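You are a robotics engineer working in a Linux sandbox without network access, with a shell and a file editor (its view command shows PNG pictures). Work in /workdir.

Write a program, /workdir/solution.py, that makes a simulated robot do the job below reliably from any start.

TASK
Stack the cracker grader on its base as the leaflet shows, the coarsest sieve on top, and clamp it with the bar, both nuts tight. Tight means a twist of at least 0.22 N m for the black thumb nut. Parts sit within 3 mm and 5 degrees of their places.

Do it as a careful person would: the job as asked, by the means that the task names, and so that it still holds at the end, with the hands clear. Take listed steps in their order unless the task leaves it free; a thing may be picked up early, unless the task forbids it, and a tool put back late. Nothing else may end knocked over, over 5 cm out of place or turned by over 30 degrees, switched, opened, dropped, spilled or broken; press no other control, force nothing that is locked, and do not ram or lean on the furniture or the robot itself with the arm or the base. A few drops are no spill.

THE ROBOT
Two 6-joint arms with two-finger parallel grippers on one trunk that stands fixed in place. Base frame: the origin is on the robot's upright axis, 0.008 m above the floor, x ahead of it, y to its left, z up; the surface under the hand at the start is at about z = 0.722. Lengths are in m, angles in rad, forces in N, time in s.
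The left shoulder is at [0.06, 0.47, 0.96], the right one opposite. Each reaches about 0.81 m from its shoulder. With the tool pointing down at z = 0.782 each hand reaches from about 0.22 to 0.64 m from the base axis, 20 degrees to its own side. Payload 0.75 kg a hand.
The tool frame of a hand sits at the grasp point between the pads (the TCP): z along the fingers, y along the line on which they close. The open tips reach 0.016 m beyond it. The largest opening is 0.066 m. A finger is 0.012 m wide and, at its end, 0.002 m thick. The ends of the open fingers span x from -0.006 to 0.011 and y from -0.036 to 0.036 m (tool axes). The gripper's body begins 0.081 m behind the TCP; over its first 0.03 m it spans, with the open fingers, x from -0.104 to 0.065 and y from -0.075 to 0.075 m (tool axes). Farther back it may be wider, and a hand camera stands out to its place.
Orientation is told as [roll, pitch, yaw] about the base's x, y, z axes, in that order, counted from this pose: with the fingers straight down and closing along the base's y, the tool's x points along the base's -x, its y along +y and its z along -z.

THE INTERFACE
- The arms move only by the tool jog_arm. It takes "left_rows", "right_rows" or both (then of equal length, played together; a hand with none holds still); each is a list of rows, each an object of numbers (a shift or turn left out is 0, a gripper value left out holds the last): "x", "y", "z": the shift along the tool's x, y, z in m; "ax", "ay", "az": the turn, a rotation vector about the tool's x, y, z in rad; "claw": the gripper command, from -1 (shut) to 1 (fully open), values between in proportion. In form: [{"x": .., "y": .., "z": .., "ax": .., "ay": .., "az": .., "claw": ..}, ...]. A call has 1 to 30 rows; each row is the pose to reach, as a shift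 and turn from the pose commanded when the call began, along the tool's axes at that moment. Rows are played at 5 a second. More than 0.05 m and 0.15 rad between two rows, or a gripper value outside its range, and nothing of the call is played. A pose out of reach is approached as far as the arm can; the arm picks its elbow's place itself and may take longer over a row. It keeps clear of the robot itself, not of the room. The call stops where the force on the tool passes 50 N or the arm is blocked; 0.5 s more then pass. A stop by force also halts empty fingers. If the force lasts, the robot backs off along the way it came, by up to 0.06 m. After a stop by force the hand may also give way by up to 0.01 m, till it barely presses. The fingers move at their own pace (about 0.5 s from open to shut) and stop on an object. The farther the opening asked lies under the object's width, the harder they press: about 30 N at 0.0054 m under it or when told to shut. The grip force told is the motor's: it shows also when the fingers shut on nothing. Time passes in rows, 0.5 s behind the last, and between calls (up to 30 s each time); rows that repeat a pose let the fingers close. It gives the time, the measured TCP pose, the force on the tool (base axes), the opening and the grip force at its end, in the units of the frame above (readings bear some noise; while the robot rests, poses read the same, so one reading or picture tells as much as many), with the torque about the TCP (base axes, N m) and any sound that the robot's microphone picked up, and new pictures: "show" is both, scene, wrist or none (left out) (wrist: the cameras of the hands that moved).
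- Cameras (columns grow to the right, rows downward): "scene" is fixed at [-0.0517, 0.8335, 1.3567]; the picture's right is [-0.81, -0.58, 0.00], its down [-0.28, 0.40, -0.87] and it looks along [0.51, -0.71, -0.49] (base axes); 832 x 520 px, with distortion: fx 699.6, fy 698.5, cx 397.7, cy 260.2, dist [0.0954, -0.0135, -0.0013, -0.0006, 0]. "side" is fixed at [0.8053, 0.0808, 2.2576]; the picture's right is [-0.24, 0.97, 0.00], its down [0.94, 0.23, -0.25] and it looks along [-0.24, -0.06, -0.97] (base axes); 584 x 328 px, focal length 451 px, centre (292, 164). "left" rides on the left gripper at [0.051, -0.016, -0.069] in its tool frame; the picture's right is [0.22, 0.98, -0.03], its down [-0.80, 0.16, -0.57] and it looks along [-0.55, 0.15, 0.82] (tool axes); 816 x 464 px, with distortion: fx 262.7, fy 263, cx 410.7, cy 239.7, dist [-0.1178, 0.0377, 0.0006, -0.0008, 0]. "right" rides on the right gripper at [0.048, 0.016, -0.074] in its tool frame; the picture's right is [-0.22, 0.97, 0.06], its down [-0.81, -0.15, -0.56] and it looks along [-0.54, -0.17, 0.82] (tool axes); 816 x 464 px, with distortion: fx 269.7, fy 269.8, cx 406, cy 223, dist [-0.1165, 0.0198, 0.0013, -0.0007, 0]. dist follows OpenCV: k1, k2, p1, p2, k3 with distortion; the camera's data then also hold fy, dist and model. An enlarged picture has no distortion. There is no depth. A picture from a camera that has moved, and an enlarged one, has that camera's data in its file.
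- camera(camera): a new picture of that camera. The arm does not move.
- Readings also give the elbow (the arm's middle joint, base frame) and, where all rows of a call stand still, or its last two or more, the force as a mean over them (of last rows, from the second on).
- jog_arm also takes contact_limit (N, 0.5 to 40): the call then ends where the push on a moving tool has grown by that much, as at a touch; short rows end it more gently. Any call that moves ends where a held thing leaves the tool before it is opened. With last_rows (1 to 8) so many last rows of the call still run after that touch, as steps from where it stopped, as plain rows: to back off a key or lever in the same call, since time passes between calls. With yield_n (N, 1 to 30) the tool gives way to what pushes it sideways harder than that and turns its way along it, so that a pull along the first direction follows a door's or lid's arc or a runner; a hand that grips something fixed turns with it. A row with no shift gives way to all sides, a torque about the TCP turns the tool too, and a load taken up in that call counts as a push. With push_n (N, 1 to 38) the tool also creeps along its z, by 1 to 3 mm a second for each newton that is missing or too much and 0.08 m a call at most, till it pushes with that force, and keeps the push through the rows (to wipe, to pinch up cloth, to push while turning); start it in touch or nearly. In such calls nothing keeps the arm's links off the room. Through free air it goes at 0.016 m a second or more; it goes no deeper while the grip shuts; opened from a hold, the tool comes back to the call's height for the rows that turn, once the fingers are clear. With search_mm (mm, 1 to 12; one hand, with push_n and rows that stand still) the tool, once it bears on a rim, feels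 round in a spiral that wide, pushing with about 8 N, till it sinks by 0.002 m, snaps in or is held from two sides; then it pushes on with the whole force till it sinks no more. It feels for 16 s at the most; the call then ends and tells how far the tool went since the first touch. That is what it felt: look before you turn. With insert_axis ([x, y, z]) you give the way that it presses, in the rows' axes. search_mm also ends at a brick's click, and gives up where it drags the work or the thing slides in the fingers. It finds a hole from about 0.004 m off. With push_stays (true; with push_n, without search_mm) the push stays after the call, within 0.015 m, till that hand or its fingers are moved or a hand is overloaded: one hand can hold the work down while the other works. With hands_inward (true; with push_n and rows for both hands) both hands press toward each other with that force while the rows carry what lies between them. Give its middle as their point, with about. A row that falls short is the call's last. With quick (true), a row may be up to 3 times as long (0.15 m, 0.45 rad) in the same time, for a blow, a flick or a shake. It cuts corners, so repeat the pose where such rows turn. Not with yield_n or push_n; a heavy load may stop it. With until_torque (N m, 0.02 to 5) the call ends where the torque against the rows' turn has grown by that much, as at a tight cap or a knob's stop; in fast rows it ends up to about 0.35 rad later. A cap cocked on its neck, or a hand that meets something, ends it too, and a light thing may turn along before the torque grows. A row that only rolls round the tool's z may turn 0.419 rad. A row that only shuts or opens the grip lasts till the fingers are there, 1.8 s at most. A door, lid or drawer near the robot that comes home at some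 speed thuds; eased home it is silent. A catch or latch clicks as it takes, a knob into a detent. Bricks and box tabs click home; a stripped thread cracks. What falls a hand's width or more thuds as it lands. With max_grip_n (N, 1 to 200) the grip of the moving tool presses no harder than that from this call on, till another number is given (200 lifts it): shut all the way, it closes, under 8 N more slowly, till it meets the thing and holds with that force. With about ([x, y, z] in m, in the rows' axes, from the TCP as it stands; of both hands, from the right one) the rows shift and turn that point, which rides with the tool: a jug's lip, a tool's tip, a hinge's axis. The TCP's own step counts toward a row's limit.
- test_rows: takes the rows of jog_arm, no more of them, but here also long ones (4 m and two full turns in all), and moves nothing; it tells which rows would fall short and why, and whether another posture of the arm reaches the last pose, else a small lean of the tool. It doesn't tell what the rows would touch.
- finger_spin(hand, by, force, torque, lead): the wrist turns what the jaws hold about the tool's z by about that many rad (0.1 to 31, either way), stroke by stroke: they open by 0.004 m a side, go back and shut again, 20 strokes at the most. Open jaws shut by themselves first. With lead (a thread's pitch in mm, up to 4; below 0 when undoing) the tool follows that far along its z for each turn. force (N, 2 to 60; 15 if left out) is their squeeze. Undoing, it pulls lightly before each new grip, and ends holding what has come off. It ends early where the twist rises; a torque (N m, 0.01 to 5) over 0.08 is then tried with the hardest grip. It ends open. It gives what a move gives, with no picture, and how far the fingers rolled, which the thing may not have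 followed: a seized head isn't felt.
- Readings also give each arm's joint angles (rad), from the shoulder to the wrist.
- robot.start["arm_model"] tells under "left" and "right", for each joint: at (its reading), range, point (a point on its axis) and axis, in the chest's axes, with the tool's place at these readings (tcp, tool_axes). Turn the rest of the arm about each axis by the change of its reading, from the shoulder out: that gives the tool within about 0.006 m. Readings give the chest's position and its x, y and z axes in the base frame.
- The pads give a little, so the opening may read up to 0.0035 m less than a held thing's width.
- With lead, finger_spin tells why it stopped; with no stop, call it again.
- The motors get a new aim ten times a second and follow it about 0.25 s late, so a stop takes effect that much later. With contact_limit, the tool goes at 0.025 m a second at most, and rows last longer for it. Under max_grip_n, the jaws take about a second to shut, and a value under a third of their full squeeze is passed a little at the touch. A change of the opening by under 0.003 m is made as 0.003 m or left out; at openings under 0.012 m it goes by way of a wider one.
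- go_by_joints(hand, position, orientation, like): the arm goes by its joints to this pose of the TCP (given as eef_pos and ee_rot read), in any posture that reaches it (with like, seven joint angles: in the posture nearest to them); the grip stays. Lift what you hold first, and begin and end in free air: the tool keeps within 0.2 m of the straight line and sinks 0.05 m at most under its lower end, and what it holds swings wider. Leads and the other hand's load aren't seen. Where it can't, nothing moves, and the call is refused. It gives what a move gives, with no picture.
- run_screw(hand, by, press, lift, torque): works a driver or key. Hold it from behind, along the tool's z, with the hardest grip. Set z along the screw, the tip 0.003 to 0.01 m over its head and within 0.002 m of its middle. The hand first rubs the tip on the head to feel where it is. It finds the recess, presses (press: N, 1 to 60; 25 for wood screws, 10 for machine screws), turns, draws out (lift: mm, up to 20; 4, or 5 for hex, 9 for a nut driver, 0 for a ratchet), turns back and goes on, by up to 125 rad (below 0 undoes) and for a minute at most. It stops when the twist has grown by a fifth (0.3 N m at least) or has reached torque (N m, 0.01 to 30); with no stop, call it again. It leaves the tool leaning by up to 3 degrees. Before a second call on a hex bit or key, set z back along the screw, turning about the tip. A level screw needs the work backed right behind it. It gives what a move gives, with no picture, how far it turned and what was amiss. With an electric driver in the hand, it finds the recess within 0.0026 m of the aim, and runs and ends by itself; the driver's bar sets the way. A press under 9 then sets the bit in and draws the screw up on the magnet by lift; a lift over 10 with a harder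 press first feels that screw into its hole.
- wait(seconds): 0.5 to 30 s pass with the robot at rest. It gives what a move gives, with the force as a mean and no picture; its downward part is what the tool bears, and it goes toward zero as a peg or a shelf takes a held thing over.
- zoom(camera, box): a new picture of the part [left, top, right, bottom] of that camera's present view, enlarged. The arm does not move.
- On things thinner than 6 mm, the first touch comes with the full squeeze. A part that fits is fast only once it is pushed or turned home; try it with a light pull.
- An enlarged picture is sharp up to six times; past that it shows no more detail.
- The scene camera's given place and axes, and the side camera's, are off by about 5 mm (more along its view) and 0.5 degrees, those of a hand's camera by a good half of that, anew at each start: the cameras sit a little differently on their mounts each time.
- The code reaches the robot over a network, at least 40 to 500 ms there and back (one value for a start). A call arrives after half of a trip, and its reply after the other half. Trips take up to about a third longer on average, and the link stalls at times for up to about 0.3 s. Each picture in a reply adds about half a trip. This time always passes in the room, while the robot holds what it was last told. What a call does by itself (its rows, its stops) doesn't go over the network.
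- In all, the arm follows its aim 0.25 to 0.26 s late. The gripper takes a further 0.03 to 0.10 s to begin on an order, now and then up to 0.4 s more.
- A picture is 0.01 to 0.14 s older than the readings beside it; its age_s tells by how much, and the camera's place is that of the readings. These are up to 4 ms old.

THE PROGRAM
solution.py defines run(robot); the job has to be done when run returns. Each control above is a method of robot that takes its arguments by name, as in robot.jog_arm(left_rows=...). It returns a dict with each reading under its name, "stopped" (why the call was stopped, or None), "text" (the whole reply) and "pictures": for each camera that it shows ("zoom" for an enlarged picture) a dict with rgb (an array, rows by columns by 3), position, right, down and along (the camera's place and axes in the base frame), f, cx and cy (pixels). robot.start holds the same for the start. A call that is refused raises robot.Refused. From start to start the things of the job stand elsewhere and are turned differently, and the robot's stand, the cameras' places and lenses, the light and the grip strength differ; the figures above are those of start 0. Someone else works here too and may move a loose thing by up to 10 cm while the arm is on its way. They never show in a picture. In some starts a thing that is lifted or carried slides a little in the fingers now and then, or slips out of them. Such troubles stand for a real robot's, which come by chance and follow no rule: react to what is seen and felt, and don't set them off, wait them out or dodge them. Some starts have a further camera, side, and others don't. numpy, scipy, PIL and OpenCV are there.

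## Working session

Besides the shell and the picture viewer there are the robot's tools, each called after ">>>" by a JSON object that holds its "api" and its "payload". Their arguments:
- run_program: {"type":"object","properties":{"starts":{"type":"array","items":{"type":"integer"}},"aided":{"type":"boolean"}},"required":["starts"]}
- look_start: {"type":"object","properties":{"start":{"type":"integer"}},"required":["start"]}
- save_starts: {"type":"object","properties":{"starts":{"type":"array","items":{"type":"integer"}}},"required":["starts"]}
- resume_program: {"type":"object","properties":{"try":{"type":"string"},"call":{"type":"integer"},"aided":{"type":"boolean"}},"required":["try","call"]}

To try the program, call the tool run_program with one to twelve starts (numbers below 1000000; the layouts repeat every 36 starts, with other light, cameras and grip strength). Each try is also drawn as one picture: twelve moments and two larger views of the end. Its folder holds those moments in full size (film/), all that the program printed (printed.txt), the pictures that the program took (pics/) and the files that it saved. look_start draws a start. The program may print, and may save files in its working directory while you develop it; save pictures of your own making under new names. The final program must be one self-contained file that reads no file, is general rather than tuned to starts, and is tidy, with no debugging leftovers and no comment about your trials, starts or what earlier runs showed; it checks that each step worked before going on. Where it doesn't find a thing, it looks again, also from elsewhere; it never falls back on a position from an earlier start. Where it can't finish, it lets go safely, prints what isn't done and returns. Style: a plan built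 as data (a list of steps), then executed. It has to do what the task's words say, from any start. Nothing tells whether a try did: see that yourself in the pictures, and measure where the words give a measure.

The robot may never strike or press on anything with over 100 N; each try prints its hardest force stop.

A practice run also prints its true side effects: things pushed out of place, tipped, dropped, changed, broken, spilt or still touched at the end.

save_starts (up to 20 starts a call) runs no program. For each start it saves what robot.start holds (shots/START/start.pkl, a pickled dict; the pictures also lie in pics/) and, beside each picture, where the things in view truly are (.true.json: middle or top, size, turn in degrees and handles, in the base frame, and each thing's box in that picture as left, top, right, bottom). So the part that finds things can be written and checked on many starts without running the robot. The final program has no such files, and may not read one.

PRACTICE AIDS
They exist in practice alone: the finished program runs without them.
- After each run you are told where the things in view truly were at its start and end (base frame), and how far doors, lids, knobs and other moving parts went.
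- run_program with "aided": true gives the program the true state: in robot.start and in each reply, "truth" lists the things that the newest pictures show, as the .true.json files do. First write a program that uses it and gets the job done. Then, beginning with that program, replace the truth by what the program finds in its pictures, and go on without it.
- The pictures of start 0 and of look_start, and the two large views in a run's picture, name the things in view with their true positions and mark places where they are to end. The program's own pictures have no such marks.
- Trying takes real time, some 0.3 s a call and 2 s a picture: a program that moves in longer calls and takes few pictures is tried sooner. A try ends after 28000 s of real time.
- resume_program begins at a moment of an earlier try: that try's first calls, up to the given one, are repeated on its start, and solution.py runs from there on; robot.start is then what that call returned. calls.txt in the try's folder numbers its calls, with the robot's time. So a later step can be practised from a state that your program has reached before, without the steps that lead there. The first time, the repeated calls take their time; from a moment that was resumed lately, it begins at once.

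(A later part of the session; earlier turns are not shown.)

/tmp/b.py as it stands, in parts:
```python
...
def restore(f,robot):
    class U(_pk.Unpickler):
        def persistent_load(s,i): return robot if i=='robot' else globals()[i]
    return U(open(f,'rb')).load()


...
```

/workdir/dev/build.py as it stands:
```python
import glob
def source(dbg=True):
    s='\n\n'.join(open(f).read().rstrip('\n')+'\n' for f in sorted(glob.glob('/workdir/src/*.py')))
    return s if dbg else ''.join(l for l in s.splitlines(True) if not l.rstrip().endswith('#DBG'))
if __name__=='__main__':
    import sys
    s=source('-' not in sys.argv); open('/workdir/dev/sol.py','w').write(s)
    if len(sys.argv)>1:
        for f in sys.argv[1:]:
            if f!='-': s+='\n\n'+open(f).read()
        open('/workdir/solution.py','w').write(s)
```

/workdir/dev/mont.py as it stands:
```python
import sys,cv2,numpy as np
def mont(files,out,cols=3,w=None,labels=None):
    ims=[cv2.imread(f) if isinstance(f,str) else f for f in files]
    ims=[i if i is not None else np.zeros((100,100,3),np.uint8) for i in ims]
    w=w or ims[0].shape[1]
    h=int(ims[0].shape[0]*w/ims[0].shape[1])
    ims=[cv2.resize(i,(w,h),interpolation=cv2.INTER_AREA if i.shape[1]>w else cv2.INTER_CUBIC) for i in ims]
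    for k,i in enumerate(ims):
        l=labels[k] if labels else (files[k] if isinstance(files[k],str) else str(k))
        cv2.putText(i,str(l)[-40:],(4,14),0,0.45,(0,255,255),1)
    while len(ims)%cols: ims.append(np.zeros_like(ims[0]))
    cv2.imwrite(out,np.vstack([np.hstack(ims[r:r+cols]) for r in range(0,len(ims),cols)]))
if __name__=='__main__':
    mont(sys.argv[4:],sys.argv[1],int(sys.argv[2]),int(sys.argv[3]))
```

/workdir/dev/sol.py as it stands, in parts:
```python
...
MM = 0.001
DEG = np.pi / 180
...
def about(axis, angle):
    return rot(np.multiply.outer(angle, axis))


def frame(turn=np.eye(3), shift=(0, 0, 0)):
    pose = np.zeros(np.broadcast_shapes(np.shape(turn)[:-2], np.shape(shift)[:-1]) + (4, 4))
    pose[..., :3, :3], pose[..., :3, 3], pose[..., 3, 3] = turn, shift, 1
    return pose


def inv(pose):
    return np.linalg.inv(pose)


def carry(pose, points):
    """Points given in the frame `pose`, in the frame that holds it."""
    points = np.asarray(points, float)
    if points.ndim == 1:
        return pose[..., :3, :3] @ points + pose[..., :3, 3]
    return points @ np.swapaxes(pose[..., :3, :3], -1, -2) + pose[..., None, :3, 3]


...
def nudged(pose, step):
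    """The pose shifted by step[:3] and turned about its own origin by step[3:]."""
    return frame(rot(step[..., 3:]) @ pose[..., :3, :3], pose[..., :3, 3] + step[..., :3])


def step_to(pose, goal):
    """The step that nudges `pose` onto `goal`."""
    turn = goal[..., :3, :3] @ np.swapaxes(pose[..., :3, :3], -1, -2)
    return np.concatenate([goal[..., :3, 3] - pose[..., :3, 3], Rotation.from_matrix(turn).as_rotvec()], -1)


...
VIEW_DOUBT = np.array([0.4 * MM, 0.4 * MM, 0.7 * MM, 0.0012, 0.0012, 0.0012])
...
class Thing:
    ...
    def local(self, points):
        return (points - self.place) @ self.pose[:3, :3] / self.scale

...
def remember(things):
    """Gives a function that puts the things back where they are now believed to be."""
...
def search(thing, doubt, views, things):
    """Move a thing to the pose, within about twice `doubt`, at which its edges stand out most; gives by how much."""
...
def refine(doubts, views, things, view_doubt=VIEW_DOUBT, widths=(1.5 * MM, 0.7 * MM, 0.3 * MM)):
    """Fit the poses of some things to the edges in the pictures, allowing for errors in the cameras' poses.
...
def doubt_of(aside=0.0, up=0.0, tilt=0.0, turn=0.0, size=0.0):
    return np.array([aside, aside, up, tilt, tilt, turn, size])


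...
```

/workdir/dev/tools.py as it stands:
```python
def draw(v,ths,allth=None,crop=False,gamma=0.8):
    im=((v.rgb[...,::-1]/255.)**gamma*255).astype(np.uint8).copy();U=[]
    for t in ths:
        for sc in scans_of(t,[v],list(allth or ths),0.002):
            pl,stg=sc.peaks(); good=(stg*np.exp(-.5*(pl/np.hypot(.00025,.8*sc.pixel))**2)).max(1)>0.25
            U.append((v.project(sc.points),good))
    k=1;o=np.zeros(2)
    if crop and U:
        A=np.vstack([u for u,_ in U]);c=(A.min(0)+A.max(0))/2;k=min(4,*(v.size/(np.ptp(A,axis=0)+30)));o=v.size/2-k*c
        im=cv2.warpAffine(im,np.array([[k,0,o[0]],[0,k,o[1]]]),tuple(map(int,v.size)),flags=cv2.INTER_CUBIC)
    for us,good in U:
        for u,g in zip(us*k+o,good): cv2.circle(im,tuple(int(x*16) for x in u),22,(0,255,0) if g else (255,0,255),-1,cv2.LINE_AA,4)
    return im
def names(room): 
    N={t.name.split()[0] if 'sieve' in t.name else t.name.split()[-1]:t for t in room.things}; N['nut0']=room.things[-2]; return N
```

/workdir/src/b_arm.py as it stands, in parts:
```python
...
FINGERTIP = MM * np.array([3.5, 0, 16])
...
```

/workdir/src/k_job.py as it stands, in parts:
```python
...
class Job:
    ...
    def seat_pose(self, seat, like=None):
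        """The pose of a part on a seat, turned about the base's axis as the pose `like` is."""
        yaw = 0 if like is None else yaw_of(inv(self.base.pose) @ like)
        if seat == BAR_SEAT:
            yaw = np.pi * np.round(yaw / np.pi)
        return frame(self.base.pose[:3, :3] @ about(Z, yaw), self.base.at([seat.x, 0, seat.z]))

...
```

```bash
cd /workdir && sed -n 284,318p src/k_job.py; cat src/j_wrench.py src/l_plan.py; cat dev/off.py; cat dev/mk dev/sm dev/lg
```

```text
        points = carry(place @ inv(part.pose), np.vstack([part.outline, part.place]))
        return min(thing.distance(points).min() for thing in self.things + self.room.obstacles if thing is not part)

    def put_back(self):
        """Set what the hands hold down where it, or else another part, has lain, or between such places."""
        between = [frame(shift=(a + b) / 2) for a, b in itertools.combinations(self.ground, 2)]
        for arm in self.arms:
            if part := arm.held:
                for place in self.cleared[::-1] + [place for place in between if self.gap_around(part, place) > 0.01]:
                    effort = efforts(self.room, arm, part, place, 0.03, inv(part.own)[None])
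                    if np.isfinite(effort.min()) and self.gap_around(part, place) > 0:
                        self.set_down(arm, alike(part, place)[effort.argmin()])
                        break
                else:
                    raise Trouble(f"there is no place to set the {part.name} down")

    def free_places(self, part):
        """Places between the arms where the table has room for a round part and shows no edge, each with a cost."""
        middle = np.array([0.42, 0, self.room.table + BOARD / 2])
        cells = level_cells(middle, 0.4) + Z * middle[2]
        views = self.room.look(self.arms, middle + grid((-0.15, 0, 0.15), (-0.25, 0, 0.25), [0]), 0.4, 1.2)
        edges, shown = chart(views, cells, self.things)
        rough = np.where(shown, ndimage.gaussian_filter(abs(edges), 1), 0.55)
        hull = cv2.convexHull(np.array(self.ground, np.float32)[:, :2].copy())
        options, chosen = [], []
        for point in middle + grid(np.arange(-0.2, 0.2, 0.015), np.arange(-0.24, 0.25, 0.015), [0]):
            outside = -cv2.pointPolygonTest(hull, tuple(point[:2]), True)
            if outside < part.radius + 8 * MM and (gap := self.gap_around(part, frame(shift=point))) > 0.01:
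                roughness = rough[norm(cells - point) < part.radius + 8 * MM].max()
                far = sum(max(norm((point - arm.shoulder)[:2]) - 0.52, 0) ** 2 for arm in self.arms)
                cost = (8 if part.shape is NUT else 2) * roughness ** 2 + 0.5 * max(1.5 - gap / 0.015, 0)
                if outside < 0 or roughness < 0.4:
                    options.append((cost + 50 * far + max(1 - gap / 0.06, 0), cost, point))
        for _, cost, point in sorted(options, key=score_of):
            if len(chosen) < 30 and all(norm(point - other[:3, 3]) > 0.025 for _, other in chosen):
# ---------------------------------------------------------------- turning a nut

NUT_ON_STUD, NUT_ON_BAR, PITCH = 204.3, 196.0, 1.25
TIGHT, TWIST_AIMED_AT = 0.22, 0.38
LIGHT_SQUEEZE, STEADYING_PRESS = 12, 10


class Wrench:
    """A hand around a nut that rides on the base. It turns the nut in strokes about the stud, so it may lean.

    `turn_left` is how far the nut has still to turn to reach the bar, if it has followed every stroke.
    `drift` is how far the hand has been found to stray for each rad of a stroke.
    """

    def __init__(self, room, arm, nut, grip):
        self.room, self.arm, self.nut, self.grip = room, arm, nut, grip
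        self.turn_left = (nut.own[2, 3] / nut.scale / MM - NUT_ON_BAR) / PITCH * 2 * np.pi
        self.loose = (HANDLES[NUT].width * nut.scale + 10) * MM
        self.angle, self.strokes, self.look_after, self.drift = 0, 0, 3, np.zeros(3)
        self.sweep = self.free_sweep()
        LOG('wrench',arm.name,'sweep',round(self.sweep/DEG),'lean',round(180-tilt_of(arm.pose)/DEG),'left %.1f'%self.turn_left)#DBG

    def free_sweep(self):
        sweep = sweeps(self.room, self.arm, self.nut, self.nut.pose, self.grip[None])[0, 0]
        if sweep < 1.5 * NOTCH:
            raise Trouble(f"the {self.arm.name} hand has no room to turn the nut")
        return sweep

    def swing(self, angle, opening, speed):
        """Set the fingers and go round to an angle; gives the torque about the stud that holds the hand back."""
        arm, nut = self.arm, self.nut
        if opening and arm.press:
            arm.ease()
        nut.own[2, 3] = (NUT_ON_BAR + max(self.turn_left, 0) / (2 * np.pi) * PITCH) * nut.scale * MM
        angles = np.linspace(self.angle, angle, int(abs(angle - self.angle) / 0.12) + 2)[1:]
        tools = frame(shift=-np.outer(angles, self.drift)) @ nut.pose @ frame(about(-Z, angles)) @ self.grip
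        arm.follow(arm.ik(tools), speed, opening > 0, opening)
        self.angle = angle
        force, torque = (arm.reply[arm.name + key] for key in ("_force", "_torque"))
        LOG('swing %.2f left %.1f open %.1f T %.2f'%(angle,self.turn_left,arm.opening*1000,torque[2] + np.cross(arm.pose[:3, 3] - nut.place, force)[2]),step_to(nut.pose,arm.pose@inv(self.grip))[:3]*1000,'Fz',force[2],TRUE(nut),TRUE(nut.carrier))#DBG
        return torque[2] + np.cross(arm.pose[:3, 3] - nut.place, force)[2]

    def go_back(self):
        """Go back for a new grip; now and then see whether the strokes have made the base creep, and steer against that."""
        self.swing(0, self.loose, 1.6)
        self.strokes += 1
        if self.strokes < self.look_after:
            return
        before, view = self.nut.place, self.room.photo(self.arm, surroundings(self.nut))
        if not recognise(self.nut.carrier, doubt_of(2 * MM, turn=0.01), [view], self.room.things):
            raise Trouble("the nut is not where it was")
        creep = self.nut.place - before
        self.look_after = 3 if norm(creep) > 0.7 * MM else 6
        if self.look_after == 3:
            self.drift = np.clip(self.drift * self.sweep + 1.5 * creep / self.strokes, -3 * MM, 3 * MM) / self.sweep
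            self.sweep = self.free_sweep()
            LOG('creep',creep*1000,'drift',self.drift*self.sweep*1000,'sweep',round(self.sweep/DEG))#DBG
        self.strokes = 0

    def stroke(self, by, speed, squeeze=FULL_SQUEEZE, press=0):
        """Turn the nut by that much at the most; gives the torque at the end."""
        if self.angle > self.sweep - 0.12:
            self.go_back()
        by = min(by, self.sweep - self.angle)
        self.turn_left -= by
        self.arm.squeeze, self.arm.press = squeeze, press
        try:
            torque = self.swing(self.angle + by, 0, speed)
        finally:
            self.arm.squeeze = FULL_SQUEEZE
        if not has_in_fingers(self.arm, self.nut):
            raise Trouble("the fingers have lost the nut")
        return torque

    def run_down(self, until_left):
        """Turn in long strokes, so lightly that the fingers would slip before the base follows, while the nut runs freely."""
        torques = []
        while self.turn_left > until_left + 0.1:
            torques.append(self.stroke(self.turn_left - until_left, 1.3, LIGHT_SQUEEZE))
            if torques[-1] > np.median(torques) + 0.15 and torques[-1] > self.idle_torque() + 0.2:
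                break

    def idle_torque(self):
        """What the end of the last stroke takes with open fingers."""
        angle = self.angle
        self.swing(max(angle - 0.25, 0), self.loose, 1)
        return self.swing(angle, self.loose, 1)

    def tighten(self):
        """Turn on in short strokes until the nut is tight, bearing down so that the base stays put; gives the twist."""
        torques, twists, until_left = [], [], min(self.turn_left, 0) - 3
        while twists or self.turn_left > until_left:
            lacking = max(TWIST_AIMED_AT - max(twists, default=0), -0.1)
            torques.append(self.stroke(0.11 + 0.3 * lacking, 1, press=STEADYING_PRESS))
            if twists or len(torques) < 2 or torques[-1] > np.median(torques) + 0.13:
                twist = torques[-1] - self.idle_torque()
                LOG('twist %.2f'%twist)#DBG
                twists = twists + [twist] if twist > 0.18 else []
            if len(twists) > 3 or len(twists) > 1 and np.mean(twists[-2:]) > TWIST_AIMED_AT - 0.05:
                break
        return max(twists, default=0)

    def let_go(self):
        """Go back to where the hand came down, and up from there."""
        self.swing(0, self.loose, 1.6)
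        self.arm.back_off()
# ---------------------------------------------------------------- the plan

Step = namedtuple("Step", "words action arguments", defaults=[()])
PLAN = [
    Step("calibrate the arms", Job.calibrate),
    Step("find the base", Job.find_base),
    Step("find the parts", Job.find_parts),
    Step("read the sieves' order from the leaflet", Job.read_leaflet),
    Step("measure the base", Job.measure_base, [0.015]),
    Step("set the pan on the base", Job.stack, [0]),
    Step("set the first sieve on the pan", Job.stack, [1]),
    Step("set the second sieve on the first", Job.stack, [2]),
    Step("set the coarse sieve on top", Job.stack, [3]),
    Step("put the lid on", Job.stack, [4]),
    Step("lay the bar over the studs", Job.lay_bar),
    Step("start the first nut", Job.start_nut, [POST]),
    Step("tighten the first nut", Job.tighten_nut, [POST]),
    Step("start the second nut", Job.start_nut, [-POST]),
    Step("tighten the second nut", Job.tighten_nut, [-POST]),
    Step("see that the layers stand in line", Job.line_up),
]
WITHDRAWAL = Step("take the hands away", Job.withdraw)
ATTEMPTS = 7


def carry_out(step, job, robot):
    """Take a step, again after trouble; whether it worked."""
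    for attempt in range(ATTEMPTS):
        try:
            step.action(job, *step.arguments)
            return True
        except (Trouble, robot.Refused) as trouble:
            print(f"Trouble at '{step.words}': {trouble}")
            _tb.print_exc(-3,file=_sys.stdout) if 'reach' in str(trouble) or 'way' in str(trouble) else 0#DBG
            with contextlib.suppress(Trouble, robot.Refused):
                job.recover()
    return False


def run(robot):
    job, left = Job(robot), list(PLAN)
    while left and carry_out(left[0], job, robot):
        left.pop(0)
    if not carry_out(WITHDRAWAL, job, robot):
        left.append(WITHDRAWAL)
    print("Not done: " + "; ".join(step.words for step in left) if left else "The grader is stacked and clamped.")
import sys,time; sys.path.insert(0,'/workdir/dev')
from replay import *
from mont import mont
import build
exec(build.source()); exec(open('/workdir/dev/rec.py').read()); exec(open('/workdir/dev/tools.py').read())
def rect(t,v,side,r0,r1,z0,z1,k=24,cx=0):
    e=t.local(v.pose[:3,3])/MM-[cx,0,0]; rr=np.arange(r0,r1,1/k); zz=np.arange(z1,z0,-1/k)
    a=np.arctan2(e[1],e[0])+side*np.arccos(rr/norm(e[:2]))
    P=t.at((heading(a)*rr[:,None])[None]+Z*zz[:,None,None]+[cx,0,0])
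    im=((cv2.remap(v.rgb,v.project(P).astype(np.float32),None,cv2.INTER_CUBIC)[...,::-1]/255.)**0.6*255).astype(np.uint8).copy()
    st=1 if k>15 else 2 if k>7 else 5
    for r in range(r0,r1,st):
        for z in range(z0,z1,st): cv2.circle(im,((r-r0)*k,(z1-z)*k),2 if r%5==0 and z%5==0 else 1,(0,255,255),-1)
        if r%(2*st)==0: cv2.putText(im,str(r),((r-r0)*k-8,12),0,.4,(0,0,255))
    for z in range(z0,z1,2*st): cv2.putText(im,str(z),(2,(z1-z)*k+4),0,.4,(0,0,255))
    return im
STARTS=sorted(int(os.path.basename(f)[:-4]) for f in glob.glob('/workdir/cache/*.pkl'))
def cached(s): return restore(f'/workdir/cache/{s}.pkl',None)
def cached(s):
    r=restore(f'/workdir/cache/{s}.pkl',None)
    for v in r[1]: v.free=v.past_fingers(.0015)>0
    return r
def near(truth,p):
    t=min([t for t in truth if t['name'] in SH],key=lambda t:norm(np.array(t['centre'][:2])-p[:2]))
    d=norm(np.array(t['centre'][:2])-p[:2]); return (t['name'].replace('grader ','').replace('black thumb ','')[:7] if d<.02 else '-')
import json
def shot_room(s):
    T={}
    for k in (s,s+36,s+72):
      for f in glob.glob(f'/workdir/shots/{k}/pics/*.true.json'):
        j=json.load(open(f)); j=j if isinstance(j,list) else j.get('things')
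        for t in j:
            if 'centre' in t: T.setdefault((t['name'],round(t['centre'][0]*50+t['centre'][1]*31) if 'nut' in t['name'] else 0),t)
    class Rb: start=pickle.load(open(f'/workdir/shots/{s}/start.pkl','rb'))
    arms=[Arm(Rb,h) for h in('left','right')]
    for a in arms: a.read=on_side(a,REST)
    room=true_room(arms,list(T.values())); room.table-=.008
    for t in T.values():
        if t['name']=='grader leaflet':
            F=frame(about(Z,t['yaw']*DEG),t['centre'])@frame(about(X,60*DEG),[0,-.015,0]); room.obstacles.append(Thing('leaflet',Shape(boxes=[(230,175,-60,0)]),F))
    return room
def DRAW(*a): pass
VERB=os.environ.get('V')
def LOG(*a):
    if VERB: print('   ',*a)
def TRUE(t): return ''
def NOTE(*a): pass
def MISS(*a): return ''
STACK=MISS
#!/bin/bash
# mk [run step]  -> solution.py with harness; prints the call to resume from
cd /workdir; python3 dev/build.py dev/rec.py dev/tools.py dev/dbg.py
if [ -n "$1" ]; then n=$(grep "^STEP $2 " runs/$1/log.txt | awk '{print $(NF-3)}'); sed -i "s/^RESUME=None/RESUME=('$1',$2,$n)/" solution.py; echo resume $1 call $n; fi
python3 -m py_compile solution.py
#!/bin/bash
# sm NNN : summary of a batch
for d in /workdir/runs/$1_*; do echo "== $(basename $d) $(tail -1 $d/calls.txt | cut -d' ' -f1-3) $(grep 'real time' $d/log.txt | cut -d. -f1)"; grep -E "^Trouble|Error|GAVE|tightened|\[call" $d/log.txt | sed -E 's/ +/ /g; s/\[ /[/g' | cut -c1-${2:-170} | head -${3:-14}; grep " base \[" $d/log.txt | grep -v gauge| tail -1 | sed -E 's/.*T\(/  end T(/'; done
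#!/bin/bash
d=$(ls -d /workdir/runs/$1* | tail -1); grep -v -E "\[0. 0. 0. 0. 0. 0. 0.\]|^settle" $d/log.txt | sed -E 's/ +/ /g; s/\[ /[/g'; tail -1 $d/calls.txt
```

```bash
cd /workdir && cat src/a_geometry.py | sed -n 1,101p; cat src/g_grip.py; sed -n 95,169p src/d_shapes.py
```

```text
"""Stack the cracker grader in the leaflet's order, lay the bar on it and tighten both nuts.

The arms first calibrate themselves from their hand cameras. Every part is then found by
fitting its outline to the pictures, and every step of the plan is checked the same way.
Lengths are in m and angles in rad; a pose is a 4 x 4 matrix in the base frame.
"""
import contextlib
import copy
import itertools
from collections import namedtuple

import cv2
import numpy as np
from scipy import linalg, ndimage, signal, sparse
from scipy.sparse.csgraph import connected_components, dijkstra
from scipy.spatial.transform import Rotation

MM = 0.001
DEG = np.pi / 180
X, Y, Z = np.eye(3)
FINGERS_DOWN = np.diag([-1.0, 1.0, -1.0])


class Trouble(Exception):
    """A step did not work as planned."""


# ---------------------------------------------------------------- geometry

def norm(v):
    return np.linalg.norm(v, axis=-1)


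def unit(v):
    return v / np.maximum(norm(v), 1e-12)[..., None]


def wrap(angle, period=2 * np.pi):
    return (angle + period / 2) % period - period / 2


def rot(vector):
    vector = np.array(vector, float)
    return Rotation.from_rotvec(vector.reshape(-1, 3)).as_matrix().reshape(vector.shape + (3,))


def about(axis, angle):
    return rot(np.multiply.outer(angle, axis))


def frame(turn=np.eye(3), shift=(0, 0, 0)):
    pose = np.zeros(np.broadcast_shapes(np.shape(turn)[:-2], np.shape(shift)[:-1]) + (4, 4))
    pose[..., :3, :3], pose[..., :3, 3], pose[..., 3, 3] = turn, shift, 1
    return pose


def inv(pose):
    return np.linalg.inv(pose)


def carry(pose, points):
    """Points given in the frame `pose`, in the frame that holds it."""
    points = np.asarray(points, float)
    if points.ndim == 1:
        return pose[..., :3, :3] @ points + pose[..., :3, 3]
    return points @ np.swapaxes(pose[..., :3, :3], -1, -2) + pose[..., None, :3, 3]


def raised(pose, height):
    return frame(shift=np.multiply.outer(height, Z)) @ pose


def nudged(pose, step):
    """The pose shifted by step[:3] and turned about its own origin by step[3:]."""
    return frame(rot(step[..., 3:]) @ pose[..., :3, :3], pose[..., :3, 3] + step[..., :3])


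def step_to(pose, goal):
    """The step that nudges `pose` onto `goal`."""
    turn = goal[..., :3, :3] @ np.swapaxes(pose[..., :3, :3], -1, -2)
    return np.concatenate([goal[..., :3, 3] - pose[..., :3, 3], Rotation.from_matrix(turn).as_rotvec()], -1)


def tilt_of(pose):
    return np.arccos(np.clip(pose[..., 2, 2], -1, 1))


def yaw_of(pose):
    return np.arctan2(pose[..., 1, 0], pose[..., 0, 0])


def heading(angle):
    return np.stack([np.cos(angle), np.sin(angle), np.zeros_like(angle)], -1)


def grid(*axes):
    return np.array(list(itertools.product(*axes)), float)


def score_of(option):
    return option[0]
# ---------------------------------------------------------------- choosing grips

# How the fingers take each shape, closing along its y (mm): where, between which heights, how wide
# it is there and how far they open around it.
Handle = namedtuple("Handle", "xs y low top width opening")
BY_THE_WALL = Handle([0], 61.2, 17, 35, 3, 28)
HANDLES = {PAN: BY_THE_WALL, SIEVE: BY_THE_WALL, LID: Handle([0], 0, 13, 24, 30, 50),
           BAR: Handle([-44, -22, 0, 22, 44], 0, 3, 11, 26, 44), NUT: Handle([0], 0, 3, 12, 29.5, 46),
           BESIDE_LID: Handle([0], 76, 3, 9, 0, 0)}
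LEANS = np.unique(np.outer([-1, 1], [0, 7.5, 15, 22.5, 30, 37, 42, 45.5, 49, 52.5])) * DEG
NOTCH = 10 * DEG
HOVER = 0.04

Move = namedtuple("Move", "effort arm grip start goal")


def grips_on(thing):
    """The tool's poses in the thing's frame, for every place and lean and either way round."""
    handle = HANDLES[thing.shape]
    x, lean, flip = grid(handle.xs, LEANS, (0, np.pi)).T
    z = handle.low + 6.5 * abs(np.sin(lean))
    tips = np.c_[x + (z - handle.top) * np.tan(lean), np.full(len(z), handle.y), z] * thing.scale * MM
    return frame(about(Y, lean) @ about(Z, flip) @ FINGERS_DOWN, tips) @ frame(shift=-FINGERTIP)


def has_in_fingers(arm, thing):
    width = HANDLES[thing.shape].width * thing.scale * MM
    return max(width - 5 * MM, 0.6 * MM) < arm.opening < width + 6 * MM


def alike(thing, pose):
    """The poses in which a thing looks the same as in this one, turned clockwise by one notch after another."""
    return pose @ frame(about(-Z, np.arange(0, 6.28, NOTCH if thing.shape.round else np.pi)))


def efforts(room, arm, thing, pose, height=HOVER, grips=None):
    """How awkward each grip is at each alike pose, when it is reached from `height` above; inf where it cannot be done.

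    The margins are narrower for a thing that is in the hand already.
    """
    handle, (least_slack, least_gap) = HANDLES[thing.shape], (-0.06, 1.5 * MM) if thing is arm.held else (0, 3 * MM)
    tools = alike(thing, pose) @ (grips_on(thing) if grips is None else grips)[:, None]
    postures = arm.ik(raised(tools, np.linspace(0, height, int(height / 0.025) + 2)[:, None, None]))
    slack = arm.slack(postures).min(0)
    usable = (slack > least_slack) & (np.ptp(postures, axis=0).max(-1) < 1)
    gaps = np.zeros(slack.shape)
    gaps[usable] = np.min([room.clearance(arm, postures[:, usable], opening * MM, thing, precise=True)
                           for opening in {handle.width, handle.opening}], (0, 1))
    effort = 3 * np.maximum(0.5 - slack, 0) ** 2 + 0.15 * abs(postures[0, ..., 3]) + 3 * np.maximum(1 - gaps / 0.02, 0) ** 2
    return np.where(gaps > least_gap, effort, np.inf)


def sweeps(room, arm, nut, pose, grips):
    """How far each grip can turn a nut clockwise from each alike pose."""
    postures = arm.ik(alike(nut, pose) @ grips[:, None])
    easy = efforts(room, arm, nut, raised(pose, -4 * MM), 6 * MM, raised(grips, 4 * MM)) < 1.7
    onward = easy & np.roll(easy, -1, 1) & (abs(np.roll(postures, -1, 1) - postures).max(-1) < 0.4)
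    return NOTCH * np.cumprod([np.roll(onward, -count, 1) for count in range(28)], 0).sum(0)


def best_move(arm, thing, start, take, goal=None, put=None):
    """The easiest grip for taking a thing at `start` and putting it at `goal`, given the efforts at both.

    An upright hand is preferred, with its camera well above the thing.
    """
    if goal is None:
        goal, put = start, np.zeros_like(take)
    grips = grips_on(thing)
    lean, eye = np.pi - tilt_of(grips), carry(grips, arm.mount[:3, 3])[:, 2] - thing.height
    total = take.min(1) + put.min(1) + 1.5 * lean ** 2 + 1.5 * lean ** 4 + 400 * carry(grips, FINGERTIP)[:, 0] ** 2
    total += np.where(eye > 0.012, 3 * np.maximum(1 - eye / 0.04, 0) ** 2, np.inf)
    best = total.argmin()
    return Move(total[best], arm, grips[best], alike(thing, start)[take[best].argmin()], alike(thing, goal)[put[best].argmin()])
LID = Shape(tubes=[(0, 0, 58.6, 0, 7), (0, 0, 62.5, 7, 9), (0, 0, 15, 9, 24.9)],
            circles=[(0, 62.65, 7), (0, 62.35, 8.8), (0, 14.9, 9.7), (0, 14.9, 24.8)], sides=[(0, 14.9, 10, 25)], face=9,
            swatches=[(7, 25), (50, 9.5)])
BESIDE_LID = copy.copy(LID)
BAR = Shape(boxes=[(99.8, 12.9, 0, 12)], circles=on_posts((4.8, 12)), rectangles=[(99.8, 12.8, 12), (99.8, 12.9, 0.1)],
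            face=12)
NUT = Shape(tubes=[(0, 4.3, 14.7, 3, 13), (0, 4.3, 9, 0, 3)], sides=[(0, 14.8, 3, 13)],
            circles=[(0, 9.1, 0), (0, 14.7, 3), (0, 14.7, 13), (0, 4.3, 13)], face=12, swatches=[(9, 13), (30, 0)])


class Thing:
    """A part of the grader and where it is believed to be. It may ride on a carrier, a hand or the base;
    `own` is its pose in the carrier's frame."""

    def __init__(self, name, shape, pose=None, scale=1.0, colour="pale"):
        self.name, self.shape, self.own, self.scale, self.colour, self.carrier = name, shape, pose, scale, colour, None

    @property
    def pose(self):
        return self.own if self.carrier is None else self.carrier.pose @ self.own

    @pose.setter
    def pose(self, pose):
        self.own = pose if self.carrier is None else inv(self.carrier.pose) @ pose

    def ride_on(self, carrier):
        self.carrier, self.pose = carrier, self.pose

    @property
    def place(self):
        return self.pose[:3, 3]

    @property
    def height(self):
        return self.shape.height * self.scale

    @property
    def radius(self):
        return self.shape.radius * self.scale

    @property
    def outline(self):
        return self.edges(self.place + X)[0]

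    def local(self, points):
        return (points - self.place) @ self.pose[:3, :3] / self.scale

    def at(self, points):
        """Points of the nominal shape, in mm, in the base frame."""
        return carry(self.pose, np.asarray(points) * MM * self.scale)

    def edges(self, eye):
        points, directions = self.shape.edges(self.local(eye))
        return self.at(points / MM), directions @ self.pose[:3, :3].T

    def distance(self, points):
        return self.shape.distance(self.local(points)) * self.scale


def surroundings(part):
    """Points on a part and, if it is small, around it."""
    return np.vstack([part.outline, part.at(grid((-25, 25), (-25, 25), [5]))])


def hidden_by(things, balls, eye, points, own=None):
    """Which points the things, or the balls of the arms, hide from the eye."""
    hidden = np.zeros(len(points), bool)
    for thing in things:
        ends = points if thing is own else points + 4 * MM * unit(eye - points)
        hidden |= thing.shape.hides(thing.local(eye), thing.local(ends), (-0.3 if thing is own else 0.5) * MM)
    for centres, radii in balls:
        lines = unit(points - eye)
        along = np.clip(lines @ (centres - eye).T, 0, norm(points - eye)[:, None] - 3 * MM)
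        hidden |= (norm(eye + along[..., None] * lines[:, None] - centres) < 1.15 * radii + MM).any(1)
    return hidden
```

```bash
cd /workdir && cat > dev/t36.py <<'EOF'
from off import *
def aligned(thing,doubt,view,things):
    undo,before,view=remember(things),thing.pose,copy.copy(view)
    search(thing,doubt,[view],things)
    view.pose=before@inv(thing.pose)@view.pose
    undo()
    return view
def hyp(self,part,seat,views,k):
    base_doubt=doubt_of(MM,.4*MM,.001,.005); doubt=doubt_of(1.5*MM,1.5*MM,.025,.015) if k!=3 else doubt_of(5*MM,5*MM,.12,.04)
    search(self.base,1.5*base_doubt,views,self.things)
    if k==1: views=[aligned(self.base,doubt_of(1.2*MM,.8*MM),v,self.things) for v in views]
    if k==2:
        views=[aligned(part,doubt_of(1.5*MM,1*MM),v,self.things) for v in views]
        search(self.base,doubt_of(2*MM,1.2*MM,.001,.005),views,self.things)
    if k>=4:
        if part.carrier not in self.arms: return 0,np.zeros(6)
        a=[-.07,.07,-.14,.14,-.21,.21][k-4]
        part.own=frame(shift=FINGERTIP)@frame(about(Y,a))@frame(shift=-FINGERTIP)@part.own
    search(part,doubt,views,self.things)
    match=refine({self.base:base_doubt,part:doubt},views,self.things,2*VIEW_DOUBT)
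    return match,step_to(self.seat_pose(seat,part.pose),part.pose)*1000
np.set_printoptions(precision=1,suppress=True,linewidth=200)
for key in sys.argv[1:]:
  for f in sorted(glob.glob(f'/workdir/cache/g/*{key}*.pkl')):
    job,part,seat,views,tm,tilt=restore(f,None); undo=remember(job.things); r=[]
    t0=time.time()
    for k in range(10):
        r.append(hyp(job,part,seat,views,k)); undo()
    b=max(r,key=score_of)
    print(os.path.basename(f)[9:-4],part.name[:6],len(views),tm,np.round(tilt,1),' |'.join('%.2f %.1f'%(m,np.hypot(*(x[:2]-tm[:2]))) if m else '-' for m,x in r),'best',b[1][:5],'%.1fs'%(time.time()-t0))
EOF
python3 dev/t36.py 1031_0098 1031_0117 1056_0078 1056_0095 1573_0122 1573_0139 1573_0147 1199_0194 1199_0210 1610_0334 1610_0359 1497_0617 1649_05 1649_06 2>&1 | tail -30
```

```text
1031_0098 pan 2 [-5.   5.  29.2] 7 0.43 7.3 |0.51 6.9 |0.54 11.2 |0.57 6.3 |0.43 6.6 |0.43 9.5 |0.54 3.8 |0.41 7.7 |0.47 3.4 |0.42 9.8 best [  0.6   2.2   5.5  77.1 -46.7] 1.4s
1031_0117 pan 2 [-4.   6.  23.2] 2 0.61 4.9 |0.57 5.6 |0.56 5.6 |0.57 4.2 |0.57 4.9 |0.47 7.4 |0.55 4.7 |0.47 7.5 |0.52 4.1 |0.48 10.1 best [-3.7  1.1 -0.2 -0.4 63. ] 1.7s
1056_0078 pan 2 [4.  8.  8.7] 5 0.62 7.9 |0.62 8.1 |0.64 8.0 |0.82 3.0 |0.69 4.6 |0.60 7.7 |0.61 5.5 |0.58 8.0 |0.53 7.9 |0.57 7.7 best [  6.    5.8   9.9  -2.9 -88.6] 1.6s
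1056_0095 pan 2 [ 0.   5.  11.7] 8 0.81 3.6 |0.86 4.0 |0.75 2.8 |0.87 3.2 |0.46 7.6 |0.77 4.3 |0.44 7.3 |0.55 6.1 |0.54 5.5 |0.49 9.8 best [   2.2    2.7   12.1  -77.  -109.5] 1.6s
1573_0122 fine s 2 [-3.   3.  11.2] 6 0.62 5.9 |0.61 5.8 |0.60 5.7 |0.92 2.5 |0.57 4.9 |0.66 7.2 |0.92 2.4 |0.67 6.4 |0.58 6.4 |0.57 4.0 best [ -1.4   1.1  11.2 -88.4 -51.8] 2.3s
1573_0139 fine s 2 [1.  7.  6.2] 6 0.66 5.1 |0.51 5.5 |0.60 4.0 |0.85 2.5 |0.52 4.8 |0.60 6.1 |0.86 2.5 |0.61 5.4 |0.84 2.6 |0.65 3.0 best [   1.7    4.6    5.9 -107.9  -15.6] 1.9s
1573_0147 fine s 2 [-1.   7.  13.2] 6 0.66 9.8 |0.74 10.0 |0.71 10.3 |0.90 2.5 |0.59 6.8 |0.61 9.5 |0.90 2.5 |0.64 5.9 |0.90 2.6 |0.61 1.1 best [  -1.4    4.5   12.6 -107.3   26.3] 2.0s
1199_0194 fine s 2 [-3.   2.  16.6] 5 0.58 0.9 |0.54 1.4 |0.57 1.3 |0.81 1.6 |0.58 0.9 |0.82 1.5 |0.55 3.3 |0.86 2.3 |0.53 2.2 |0.81 2.6 best [ -2.1  -0.1  17.3 -91.2 -21.7] 2.6s
1199_0210 fine s 2 [-1.  -1.   3.6] 3 0.84 2.9 |0.81 2.6 |0.76 1.5 |0.79 9.2 |0.81 2.3 |0.84 3.1 |0.35 3.4 |0.84 3.0 |0.57 5.4 |0.63 8.0 best [  1.3  -2.9   3.4 -63.  -31.5] 2.9s
1610_0334 nut 2 [-0.1  0.1 -0.4] 0 0.73 6.0 |0.96 0.6 |0.96 0.8 |0.75 6.2 |0.73 5.8 |0.74 6.2 |0.73 5.3 |0.75 6.8 |0.73 4.4 |0.76 7.4 best [-0.6 -0.5 -0.1  2.5  2.7] 3.7s
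1610_0359 nut 2 [ 0.3  0.3 -0.4] 0 0.71 5.9 |0.97 0.5 |0.97 0.8 |0.72 6.1 |0.71 5.7 |0.71 6.0 |0.71 5.4 |0.72 6.3 |0.66 3.6 |0.69 7.5 best [-0.1 -0.  -0.3  2.4 -3.6] 3.9s
1497_0617 nut 3 [ 0.   1.2 10. ] 1 0.67 1.2 |0.68 1.3 |0.91 0.9 |0.68 1.3 |0.67 1.3 |0.67 1.1 |0.67 2.1 |0.68 1.1 |0.67 2.5 |0.38 0.7 best [ 0.   0.4 10.2 -5.9  9.9] 6.1s
1649_0509 nut 3 [-4.   4.9  9.2] 1 0.94 0.7 |0.92 0.6 |0.94 0.6 |0.94 0.6 |0.95 0.6 |0.95 0.7 |0.93 0.4 |0.95 0.8 |0.94 0.3 |0.95 0.9 best [ -3.2   5.    9.  -11.7  -4.4] 4.9s
1649_0519 nut 2 [0.5 0.9 0.2] 1 0.80 3.3 |0.93 0.6 |0.92 0.6 |0.80 2.8 |0.65 1.7 |0.79 3.7 |0.75 1.2 |0.78 3.9 |0.66 1.1 |0.69 4.2 best [ 0.3  0.3  0.6 16.8  1.9] 3.7s
1649_0530 nut 3 [-2.5  0.9 10.2] 0 0.96 0.8 |0.95 0.8 |0.96 0.9 |0.96 0.8 |0.96 0.9 |0.96 0.8 |0.96 0.9 |0.95 0.8 |0.95 0.9 |0.93 0.8 best [-2.6  0.  10.4 -5.9 -8.9] 5.9s
1649_0543 nut 2 [ 0.5 -0.1 -1.8] 0 0.73 3.4 |0.93 0.4 |0.94 0.3 |0.79 2.4 |0.68 1.2 |0.71 3.7 |0.66 1.0 |0.73 4.0 |0.62 1.5 |0.67 4.3 best [ 0.1 -0.1 -1.  -2.6  3.9] 4.3s
1649_0589 nut 3 [-0.5  6.9  9.2] 1 0.96 0.7 |0.95 0.8 |0.97 0.8 |0.95 0.7 |0.95 0.7 |0.95 0.7 |0.95 0.8 |0.95 0.6 |0.94 1.2 |0.93 0.5 best [ -1.2   6.7   9.5   1.1 -13.1] 6.6s
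1649_0605 nut 2 [ 0.5 -0.1  0.2] 1 0.73 2.4 |0.95 0.4 |0.95 0.4 |0.81 2.9 |0.78 2.3 |0.80 3.1 |0.66 1.0 |0.71 3.7 |0.65 0.5 |0.66 3.6 best [ 0.4  0.2  0.5 23.9  7.9] 4.3s
1649_0618 nut 3 [-1.5  0.9 10.2] 0 0.96 1.1 |0.96 1.2 |0.96 1.1 |0.96 1.1 |0.96 1.1 |0.96 1.1 |0.96 1.2 |0.96 1.0 |0.96 1.3 |0.94 0.9 best [-2.7  1.  10.  -0.6 -1.6] 5.9s
1649_0626 nut 2 [ 0.5 -0.1  0.2] 0 0.80 2.8 |0.94 0.2 |0.94 0.2 |0.79 2.6 |0.72 2.1 |0.80 2.9 |0.73 1.3 |0.74 3.1 |0.66 1.4 |0.66 4.1 best [ 0.2 -0.1  0.1  0.  10.3] 4.2s
1649_0637 nut 3 [-2.5 -1.1 11.2] 2 0.96 0.4 |0.97 0.5 |0.97 0.4 |0.96 0.4 |0.97 0.4 |0.96 0.3 |0.97 0.5 |0.95 0.3 |0.97 0.7 |0.93 0.1 best [ -2.9  -1.1  11.9 -27.3   7.3] 5.6s
1649_0646 nut 2 [ 0.5 -0.1 -0.8] 0 0.62 1.3 |0.92 0.3 |0.93 0.3 |0.61 0.9 |0.65 0.8 |0.62 1.6 |0.61 0.5 |0.71 3.3 |0.72 0.3 |0.61 3.0 best [ 0.2  0.  -1.1  2.8  3.9] 4.2s
1649_0658 nut 2 [ 0.5  0.9 -1.8] 0 0.91 1.1 |0.91 1.1 |0.92 1.1 |0.91 1.1 |- |- |- |- |- |- best [-0.  -0.1 -1.7  0.2  2.7] 2.7s
```

```bash
cd /workdir && dev/lg 031_start1031 | sed -n '/STEP 5 /,/STEP 6 /p' | cut -c1-200 | grep -v -E "^near|^down" | head -50; dev/lg 031_start1056 | sed -n '/STEP 5 /,/STEP 6 /p' | cut -c1-200 | grep -v -E "^near|^down" | head -40
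```

```text
STEP 5 set the pan on the base 61 175 cpu 95
 61 175 relay? direct 5.89 best 3.53 [0.4 0. 0.83]
 61 175 take pan right effort 1.43 lean 37
 64 194 rec pan 1 [-0.04 -0.69 -0.49 0. 0. 0. ] out 0.37 match 0.93 pale
 67 198 rec pan 1 [-0.22 0.04 -0.19 0. 0. 0. ] out 0.22 match 0.88 pale
 69 201 around pan [0.7 0.6 0.5 1.4 -4.6 0.3]
 70 202 shut 3.5
 72 204 rec pan 1 [0.1 3.8 0.6 0.7 1. 0. ] out 0.28 match 0.89 pale
 74 209 rec pan 1 [-0.12 -0.13 -0.02 -0.54 -0.48 -0. ] out 0.30 match 0.88 pale
 76 212 take pan left effort 1.71 lean 37
 79 218 rec pan 1 [1.9 0.5 -1.9 0. -0. 0. ] out 0.27 match 0.74 pale
 82 222 rec pan 1 [0.94 -0.04 -0.1 0. -0. -0. ] out 0.16 match 0.63 pale
 83 224 around pan [-0.4 0.3 -1.1 -2.3 -3.8 4.2]
 84 226 shut 3.8
 89 235 rec pan 1 [-2.3 1.1 2.2 0.3 -1. 0. ] out 0.31 match 0.93 pale
 93 253 rec pan 1 [3.6 -0.6 6.5 0.3 -2.8 -0. ] out 0.08 match 0.68 pale
 93 253 rec pan 1 [5.9 -6.7 -14.5 -36.9 41.8 1.5] out 0.21 match 0.54 pale
 98 266 gauge pan 0.43 base [-1.1 0.2 -0.3 -0.3] miss [1.2 1. 7.9 39.4 22.2] TM(-5 5 29.2 t7)
 98 266 gauge pan 0.57 base [-1.2 0.1 -0.3 0.2] miss [0.6 2.2 5.5 77.1 -46.7] TM(-5 5 29.2 t7)
 100 269 near 7 [-0.7 0.4 6.5]
 102 271 near 5 [0.4 -0.2 5.7]
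 103 272 near 3.5 [-0.2 0.2 4.5]
 104 273 near 2 [-0.4 0.2 1.7]
 105 274 down [0. 0.8 7.1]
 106 276 down [1.7 0.4 14.9]
 107 277 down [1.3 0.8 13.9]
 108 278 down [0.7 -0.2 12.4]
 109 279 down [0.1 0.2 10.3]
 110 280 down [0.2 0.1 9.5]
 111 281 down [0. 0.4 7.6]
 112 282 down [-0.4 -0.8 5.9]
 113 284 down [0.5 -0.2 4.9]
 114 285 down [-0.4 -0.1 2.6]
 115 286 down [-1.1 -0.3 -1.2]
 117 286 gauge pan 0.61 base [0.6 -0.5 -0.1 -1.2] miss [-3.7 1.1 -0.2 -0.4 63. ] TM(-4 6 23.2 t2)
 126 296 gauge pan 0.82 base [-0.27 0.37 -0.02 0.65] miss [0.1 -0.2 -0.6 1.4 1. ] TM(0 -1 0.2 t0)
 126 296 fitted pan T(537 113 835 y95 t0 s1.032) p(0.1 -0.2|0 -1)
STEP 6 set the first sieve on the pan 126 296 cpu 109
STEP 5 set the pan on the base 61 172 cpu 98
 61 172 take pan left effort 0.10 lean 8
 64 178 rec pan 1 [-0.6 1.1 -1.1 0. 0. 0. ] out 0.29 match 0.59 pale
 67 182 rec pan 1 [-0.45 0.06 -0.19 0. 0. 0. ] out 0.19 match 0.84 pale
 68 184 around pan [-0.3 0. -0.3 7.3 -1. -6.8]
 69 185 shut 2.4
 71 186 rec pan 1 [-3.6 -1.5 -0. 0.2 -0.7 0. ] out 0.26 match 0.46 pale
 71 186 rec pan 1 [-5.2 2.8 6.1 87.2 39.3 -0.3] out 0.37 match 0.80 pale
 74 196 rec pan 1 [-1.2 -5.5 1.8 -0.3 0.1 -0. ] out 0.28 match 0.76 pale
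 78 201 gauge pan 0.62 base [-0.5 0.1 0.3 -3.6] miss [3.3 0.2 16. 3.3 -26.8] TM(4 8 8.7 t5)
 80 203 near 7 [1.5 -0.5 8.2]
 82 205 near 5 [0. -2.1 7. ]
 85 208 near 3.5 [2. -3.3 5. ]
 90 213 near 2 [1.7 -1.7 5.1]
 91 214 down [0.6 -1.1 13.6]
 92 214 down [0.5 -0.8 13.6]
 93 216 down [0.4 -0.8 13.6]
 95 216 gauge pan 0.81 base [0.35 0.16 0.11 0.63] miss [1.5 1.7 13.6 -68. -81.2] TM(0 5 11.7 t8)
 102 223 gauge pan 0.84 base [0.22 -0.24 -0.06 -0.46] miss [-0.6 6.5 8.5 60.9 19.5] TM(0 7 7.7 t4)
 104 226 near 7 [-0.7 1.3 4.6]
 106 227 near 5 [0.2 0.8 4.9]
 109 230 near 3.5 [-0.8 0.2 3.2]
 114 235 near 2 [0.7 1.1 1.7]
 115 236 down [-0.3 0.2 6.9]
 116 237 down [-0.2 0.2 5.2]
 117 238 down [-0.1 -0.8 3.7]
 118 239 down [0.7 -1.7 1.8]
 119 240 down [1.3 -1.1 0.2]
 121 240 gauge pan 0.90 base [-0.5 0.2 0.1 -1.5] miss [1. -0.5 -0.3 -2.7 -3.2] TM(1 0 -0.3 t0)
 127 246 gauge pan 0.87 base [-0.2 0.3 -0.2 -1.8] miss [0.17 0.34 -0.4 -0.23 0.03] TM(0 1 -0.3 t0)
 127 246 fitted pan T(373 80 843 y3 t0 s1.070) p(0.2 0.3|0 1)
STEP 6 set the first sieve on the pan 127 246 cpu 103
```

```bash
cd /workdir && cat > dev/t37.py <<'EOF'
from off import *
np.set_printoptions(precision=1,suppress=True,linewidth=200)
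for key in sys.argv[1:]:
  for f in sorted(glob.glob(f'/workdir/cache/g/*{key}*.pkl')):
    job,part,seat,views,tm,tilt=restore(f,None); undo=remember(job.things); r=[]
    t0=time.time(); rs=np.random.default_rng(1)
    base_doubt=doubt_of(MM,.4*MM,.001,.005); doubt=doubt_of(3*MM,3*MM,.06,.015)
    print('fingertip in part',part.local(carry(part.carrier.pose,FINGERTIP))*1000)
    for k in range(60):
        part.pose=nudged(part.pose,rs.normal(size=6)*[.005,.005,.012,.08,.08,0])
        s=search(part,doubt,views,job.things)
        m=refine({job.base:base_doubt,part:doubt},views,job.things,2*VIEW_DOUBT)
        r.append((m,s,step_to(job.seat_pose(seat,part.pose),part.pose)*1000,part.local(carry(part.carrier.pose,FINGERTIP))*1000,part.own[:3,2]/DEG)); undo()
    print(os.path.basename(f)[9:-4],tm,tilt,part.own[:3,2]/DEG,time.time()-t0)
    for x in sorted(r,key=score_of)[::-1][:6]: print('  %.2f %.2f'%x[:2],*x[2:])
EOF
python3 dev/t37.py 1031_0098 1031_0117 1056_0078 2>&1 | tail -30; dev/dv 031_start1031 2 1 89 93 97 98; ls runs/031_start1031*/ | head -20; grep -n -E "^(89|9[0-9]) " runs/031_start1031*/calls.txt | cut -c1-150
```

```text
fingertip in part [-2.2 58.1 28.4]
1031_0098 [-5.   5.  29.2] 7 [ 35.5  -3.  -44.9] 9.116451978683472
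  0.86 0.14 [ -3.5   7.5  29.2 109.  -69.4   1.6] [-9.  59.7 17.3] [ 34.2   4.2 -45.8]
  0.86 0.26 [ -3.5   7.5  29.2 109.1 -69.1   1.6] [-8.8 59.7 17.3] [ 34.2   4.2 -45.7]
  0.62 0.14 [ -0.6  13.1  -1.7 117.9 -88.6   2.8] [-9.2 61.2 48.7] [ 33.6   5.1 -46.2]
  0.62 0.13 [ -3.7  -5.2  37.1  67.5 -48.5   1. ] [-3.4 49.8  6. ] [ 34.4   1.6 -45.8]
  0.60 0.13 [ -0.5  13.2  -1.7 116.8 -87.8   2.7] [-9.5 61.3 48.7] [ 33.6   5.  -46.2]
  0.58 0.13 [ -1.1  14.1  -2.8 134.7 -71.2   1.3] [-8.9 61.1 50.4] [ 34.6   5.6 -45.4]
fingertip in part [-3.6 55.  37.9]
1031_0117 [-4.   6.  23.2] 2 [ 34.7   2.  -45.6] 7.71542501449585
  0.85 0.18 [ -3.5   7.   22.5  35.3 -16.6   0.2] [-8.5 60.  17.4] [ 34.1   4.3 -45.8]
  0.61 0.12 [ -1.1   9.3 -12.  266.6  55.  -16.3] [ 1.2 51.1 61.8] [ 39.7  14.7 -38.6]
  0.60 0.11 [ -3.9   0.4   2.7 -36.8 106.4   3. ] [-3.4 56.9 30.3] [ 38.   -2.3 -42.9]
  0.59 0.17 [-3.9  0.7  0.8 29.9 25.9 -0.2] [-5.1 54.  37.2] [ 35.8   3.  -44.6]
  0.58 0.12 [-3.8  0.4  1.1 28.  34.3 -0.2] [-4.9 54.  36.7] [ 36.2   2.7 -44.4]
  0.58 0.16 [-4.   1.4  1.3 53.  54.5 -0.8] [-4.1 54.3 37.5] [ 37.4   3.6 -43.3]
fingertip in part [ 5.3 64.7  6.4]
1056_0078 [4.  8.  8.7] 5 [  3.4  -3.1 -57.1] 8.679882049560547
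  0.89 0.15 [  5.5   7.2   9.1   2.8 -87.   -1.8] [-1.9 60.8 17.4] [  7.7  -0.5 -56.8]
  0.89 0.27 [  5.6   6.9   9.3   2.  -88.5  -1.8] [-1.5 61.1 17.1] [  7.7  -0.4 -56.8]
  0.89 0.23 [  5.6   7.    9.2   1.9 -88.5  -1.8] [-1.5 61.1 17.2] [  7.7  -0.4 -56.8]
  0.88 0.26 [  5.5   7.1   9.1   2.1 -87.   -1.8] [-1.9 60.9 17.4] [  7.6  -0.4 -56.8]
  0.88 0.27 [  5.6   6.9   9.3   1.8 -88.3  -1.8] [-1.7 61.1 17.1] [  7.7  -0.4 -56.8]
  0.88 0.27 [  5.5   7.2   9.1   2.4 -86.9  -1.8] [-1.9 60.9 17.4] [  7.6  -0.5 -56.8]
calls.txt
d0061_001.jpg
d0064_002.jpg
d0067_003.jpg
d0072_004.jpg
d0074_005.jpg
d0079_006.jpg
d0082_007.jpg
d0089_008.jpg
d0093_009.jpg
d0093_010.jpg
d0098_011.jpg
d0098_012.jpg
d0117_013.jpg
d0126_014.jpg
d0130_015.jpg
d0134_016.jpg
d0139_017.jpg
d0143_018.jpg
d0148_019.jpg
89:89 235.7 s camera
90:90 243.3 s jog_arm
91:91 250.3 s jog_arm
92:92 252.8 s jog_arm
93:93 253.2 s camera
94:94 255.6 s jog_arm
95:95 256.1 s camera
96:96 263.6 s jog_arm
97:97 265.5 s jog_arm
98:98 265.9 s zoom
99:99 267.7 s jog_armTraceback (most recent call last):
  File "/workdir/dev/dv", line 6, in <module>
    n,_,i=n.partition(':'); im=cv2.imread(sorted(glob.glob(d+'/d%04d_*.jpg'%int(n)))[int(i or -1)])
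                                          ~~~~~~~~~~~~~~~~~~~~~~~~~~~~~~~~~~~~~~~~~~^^^^^^^^^^^^^^
IndexError: list index out of range
```

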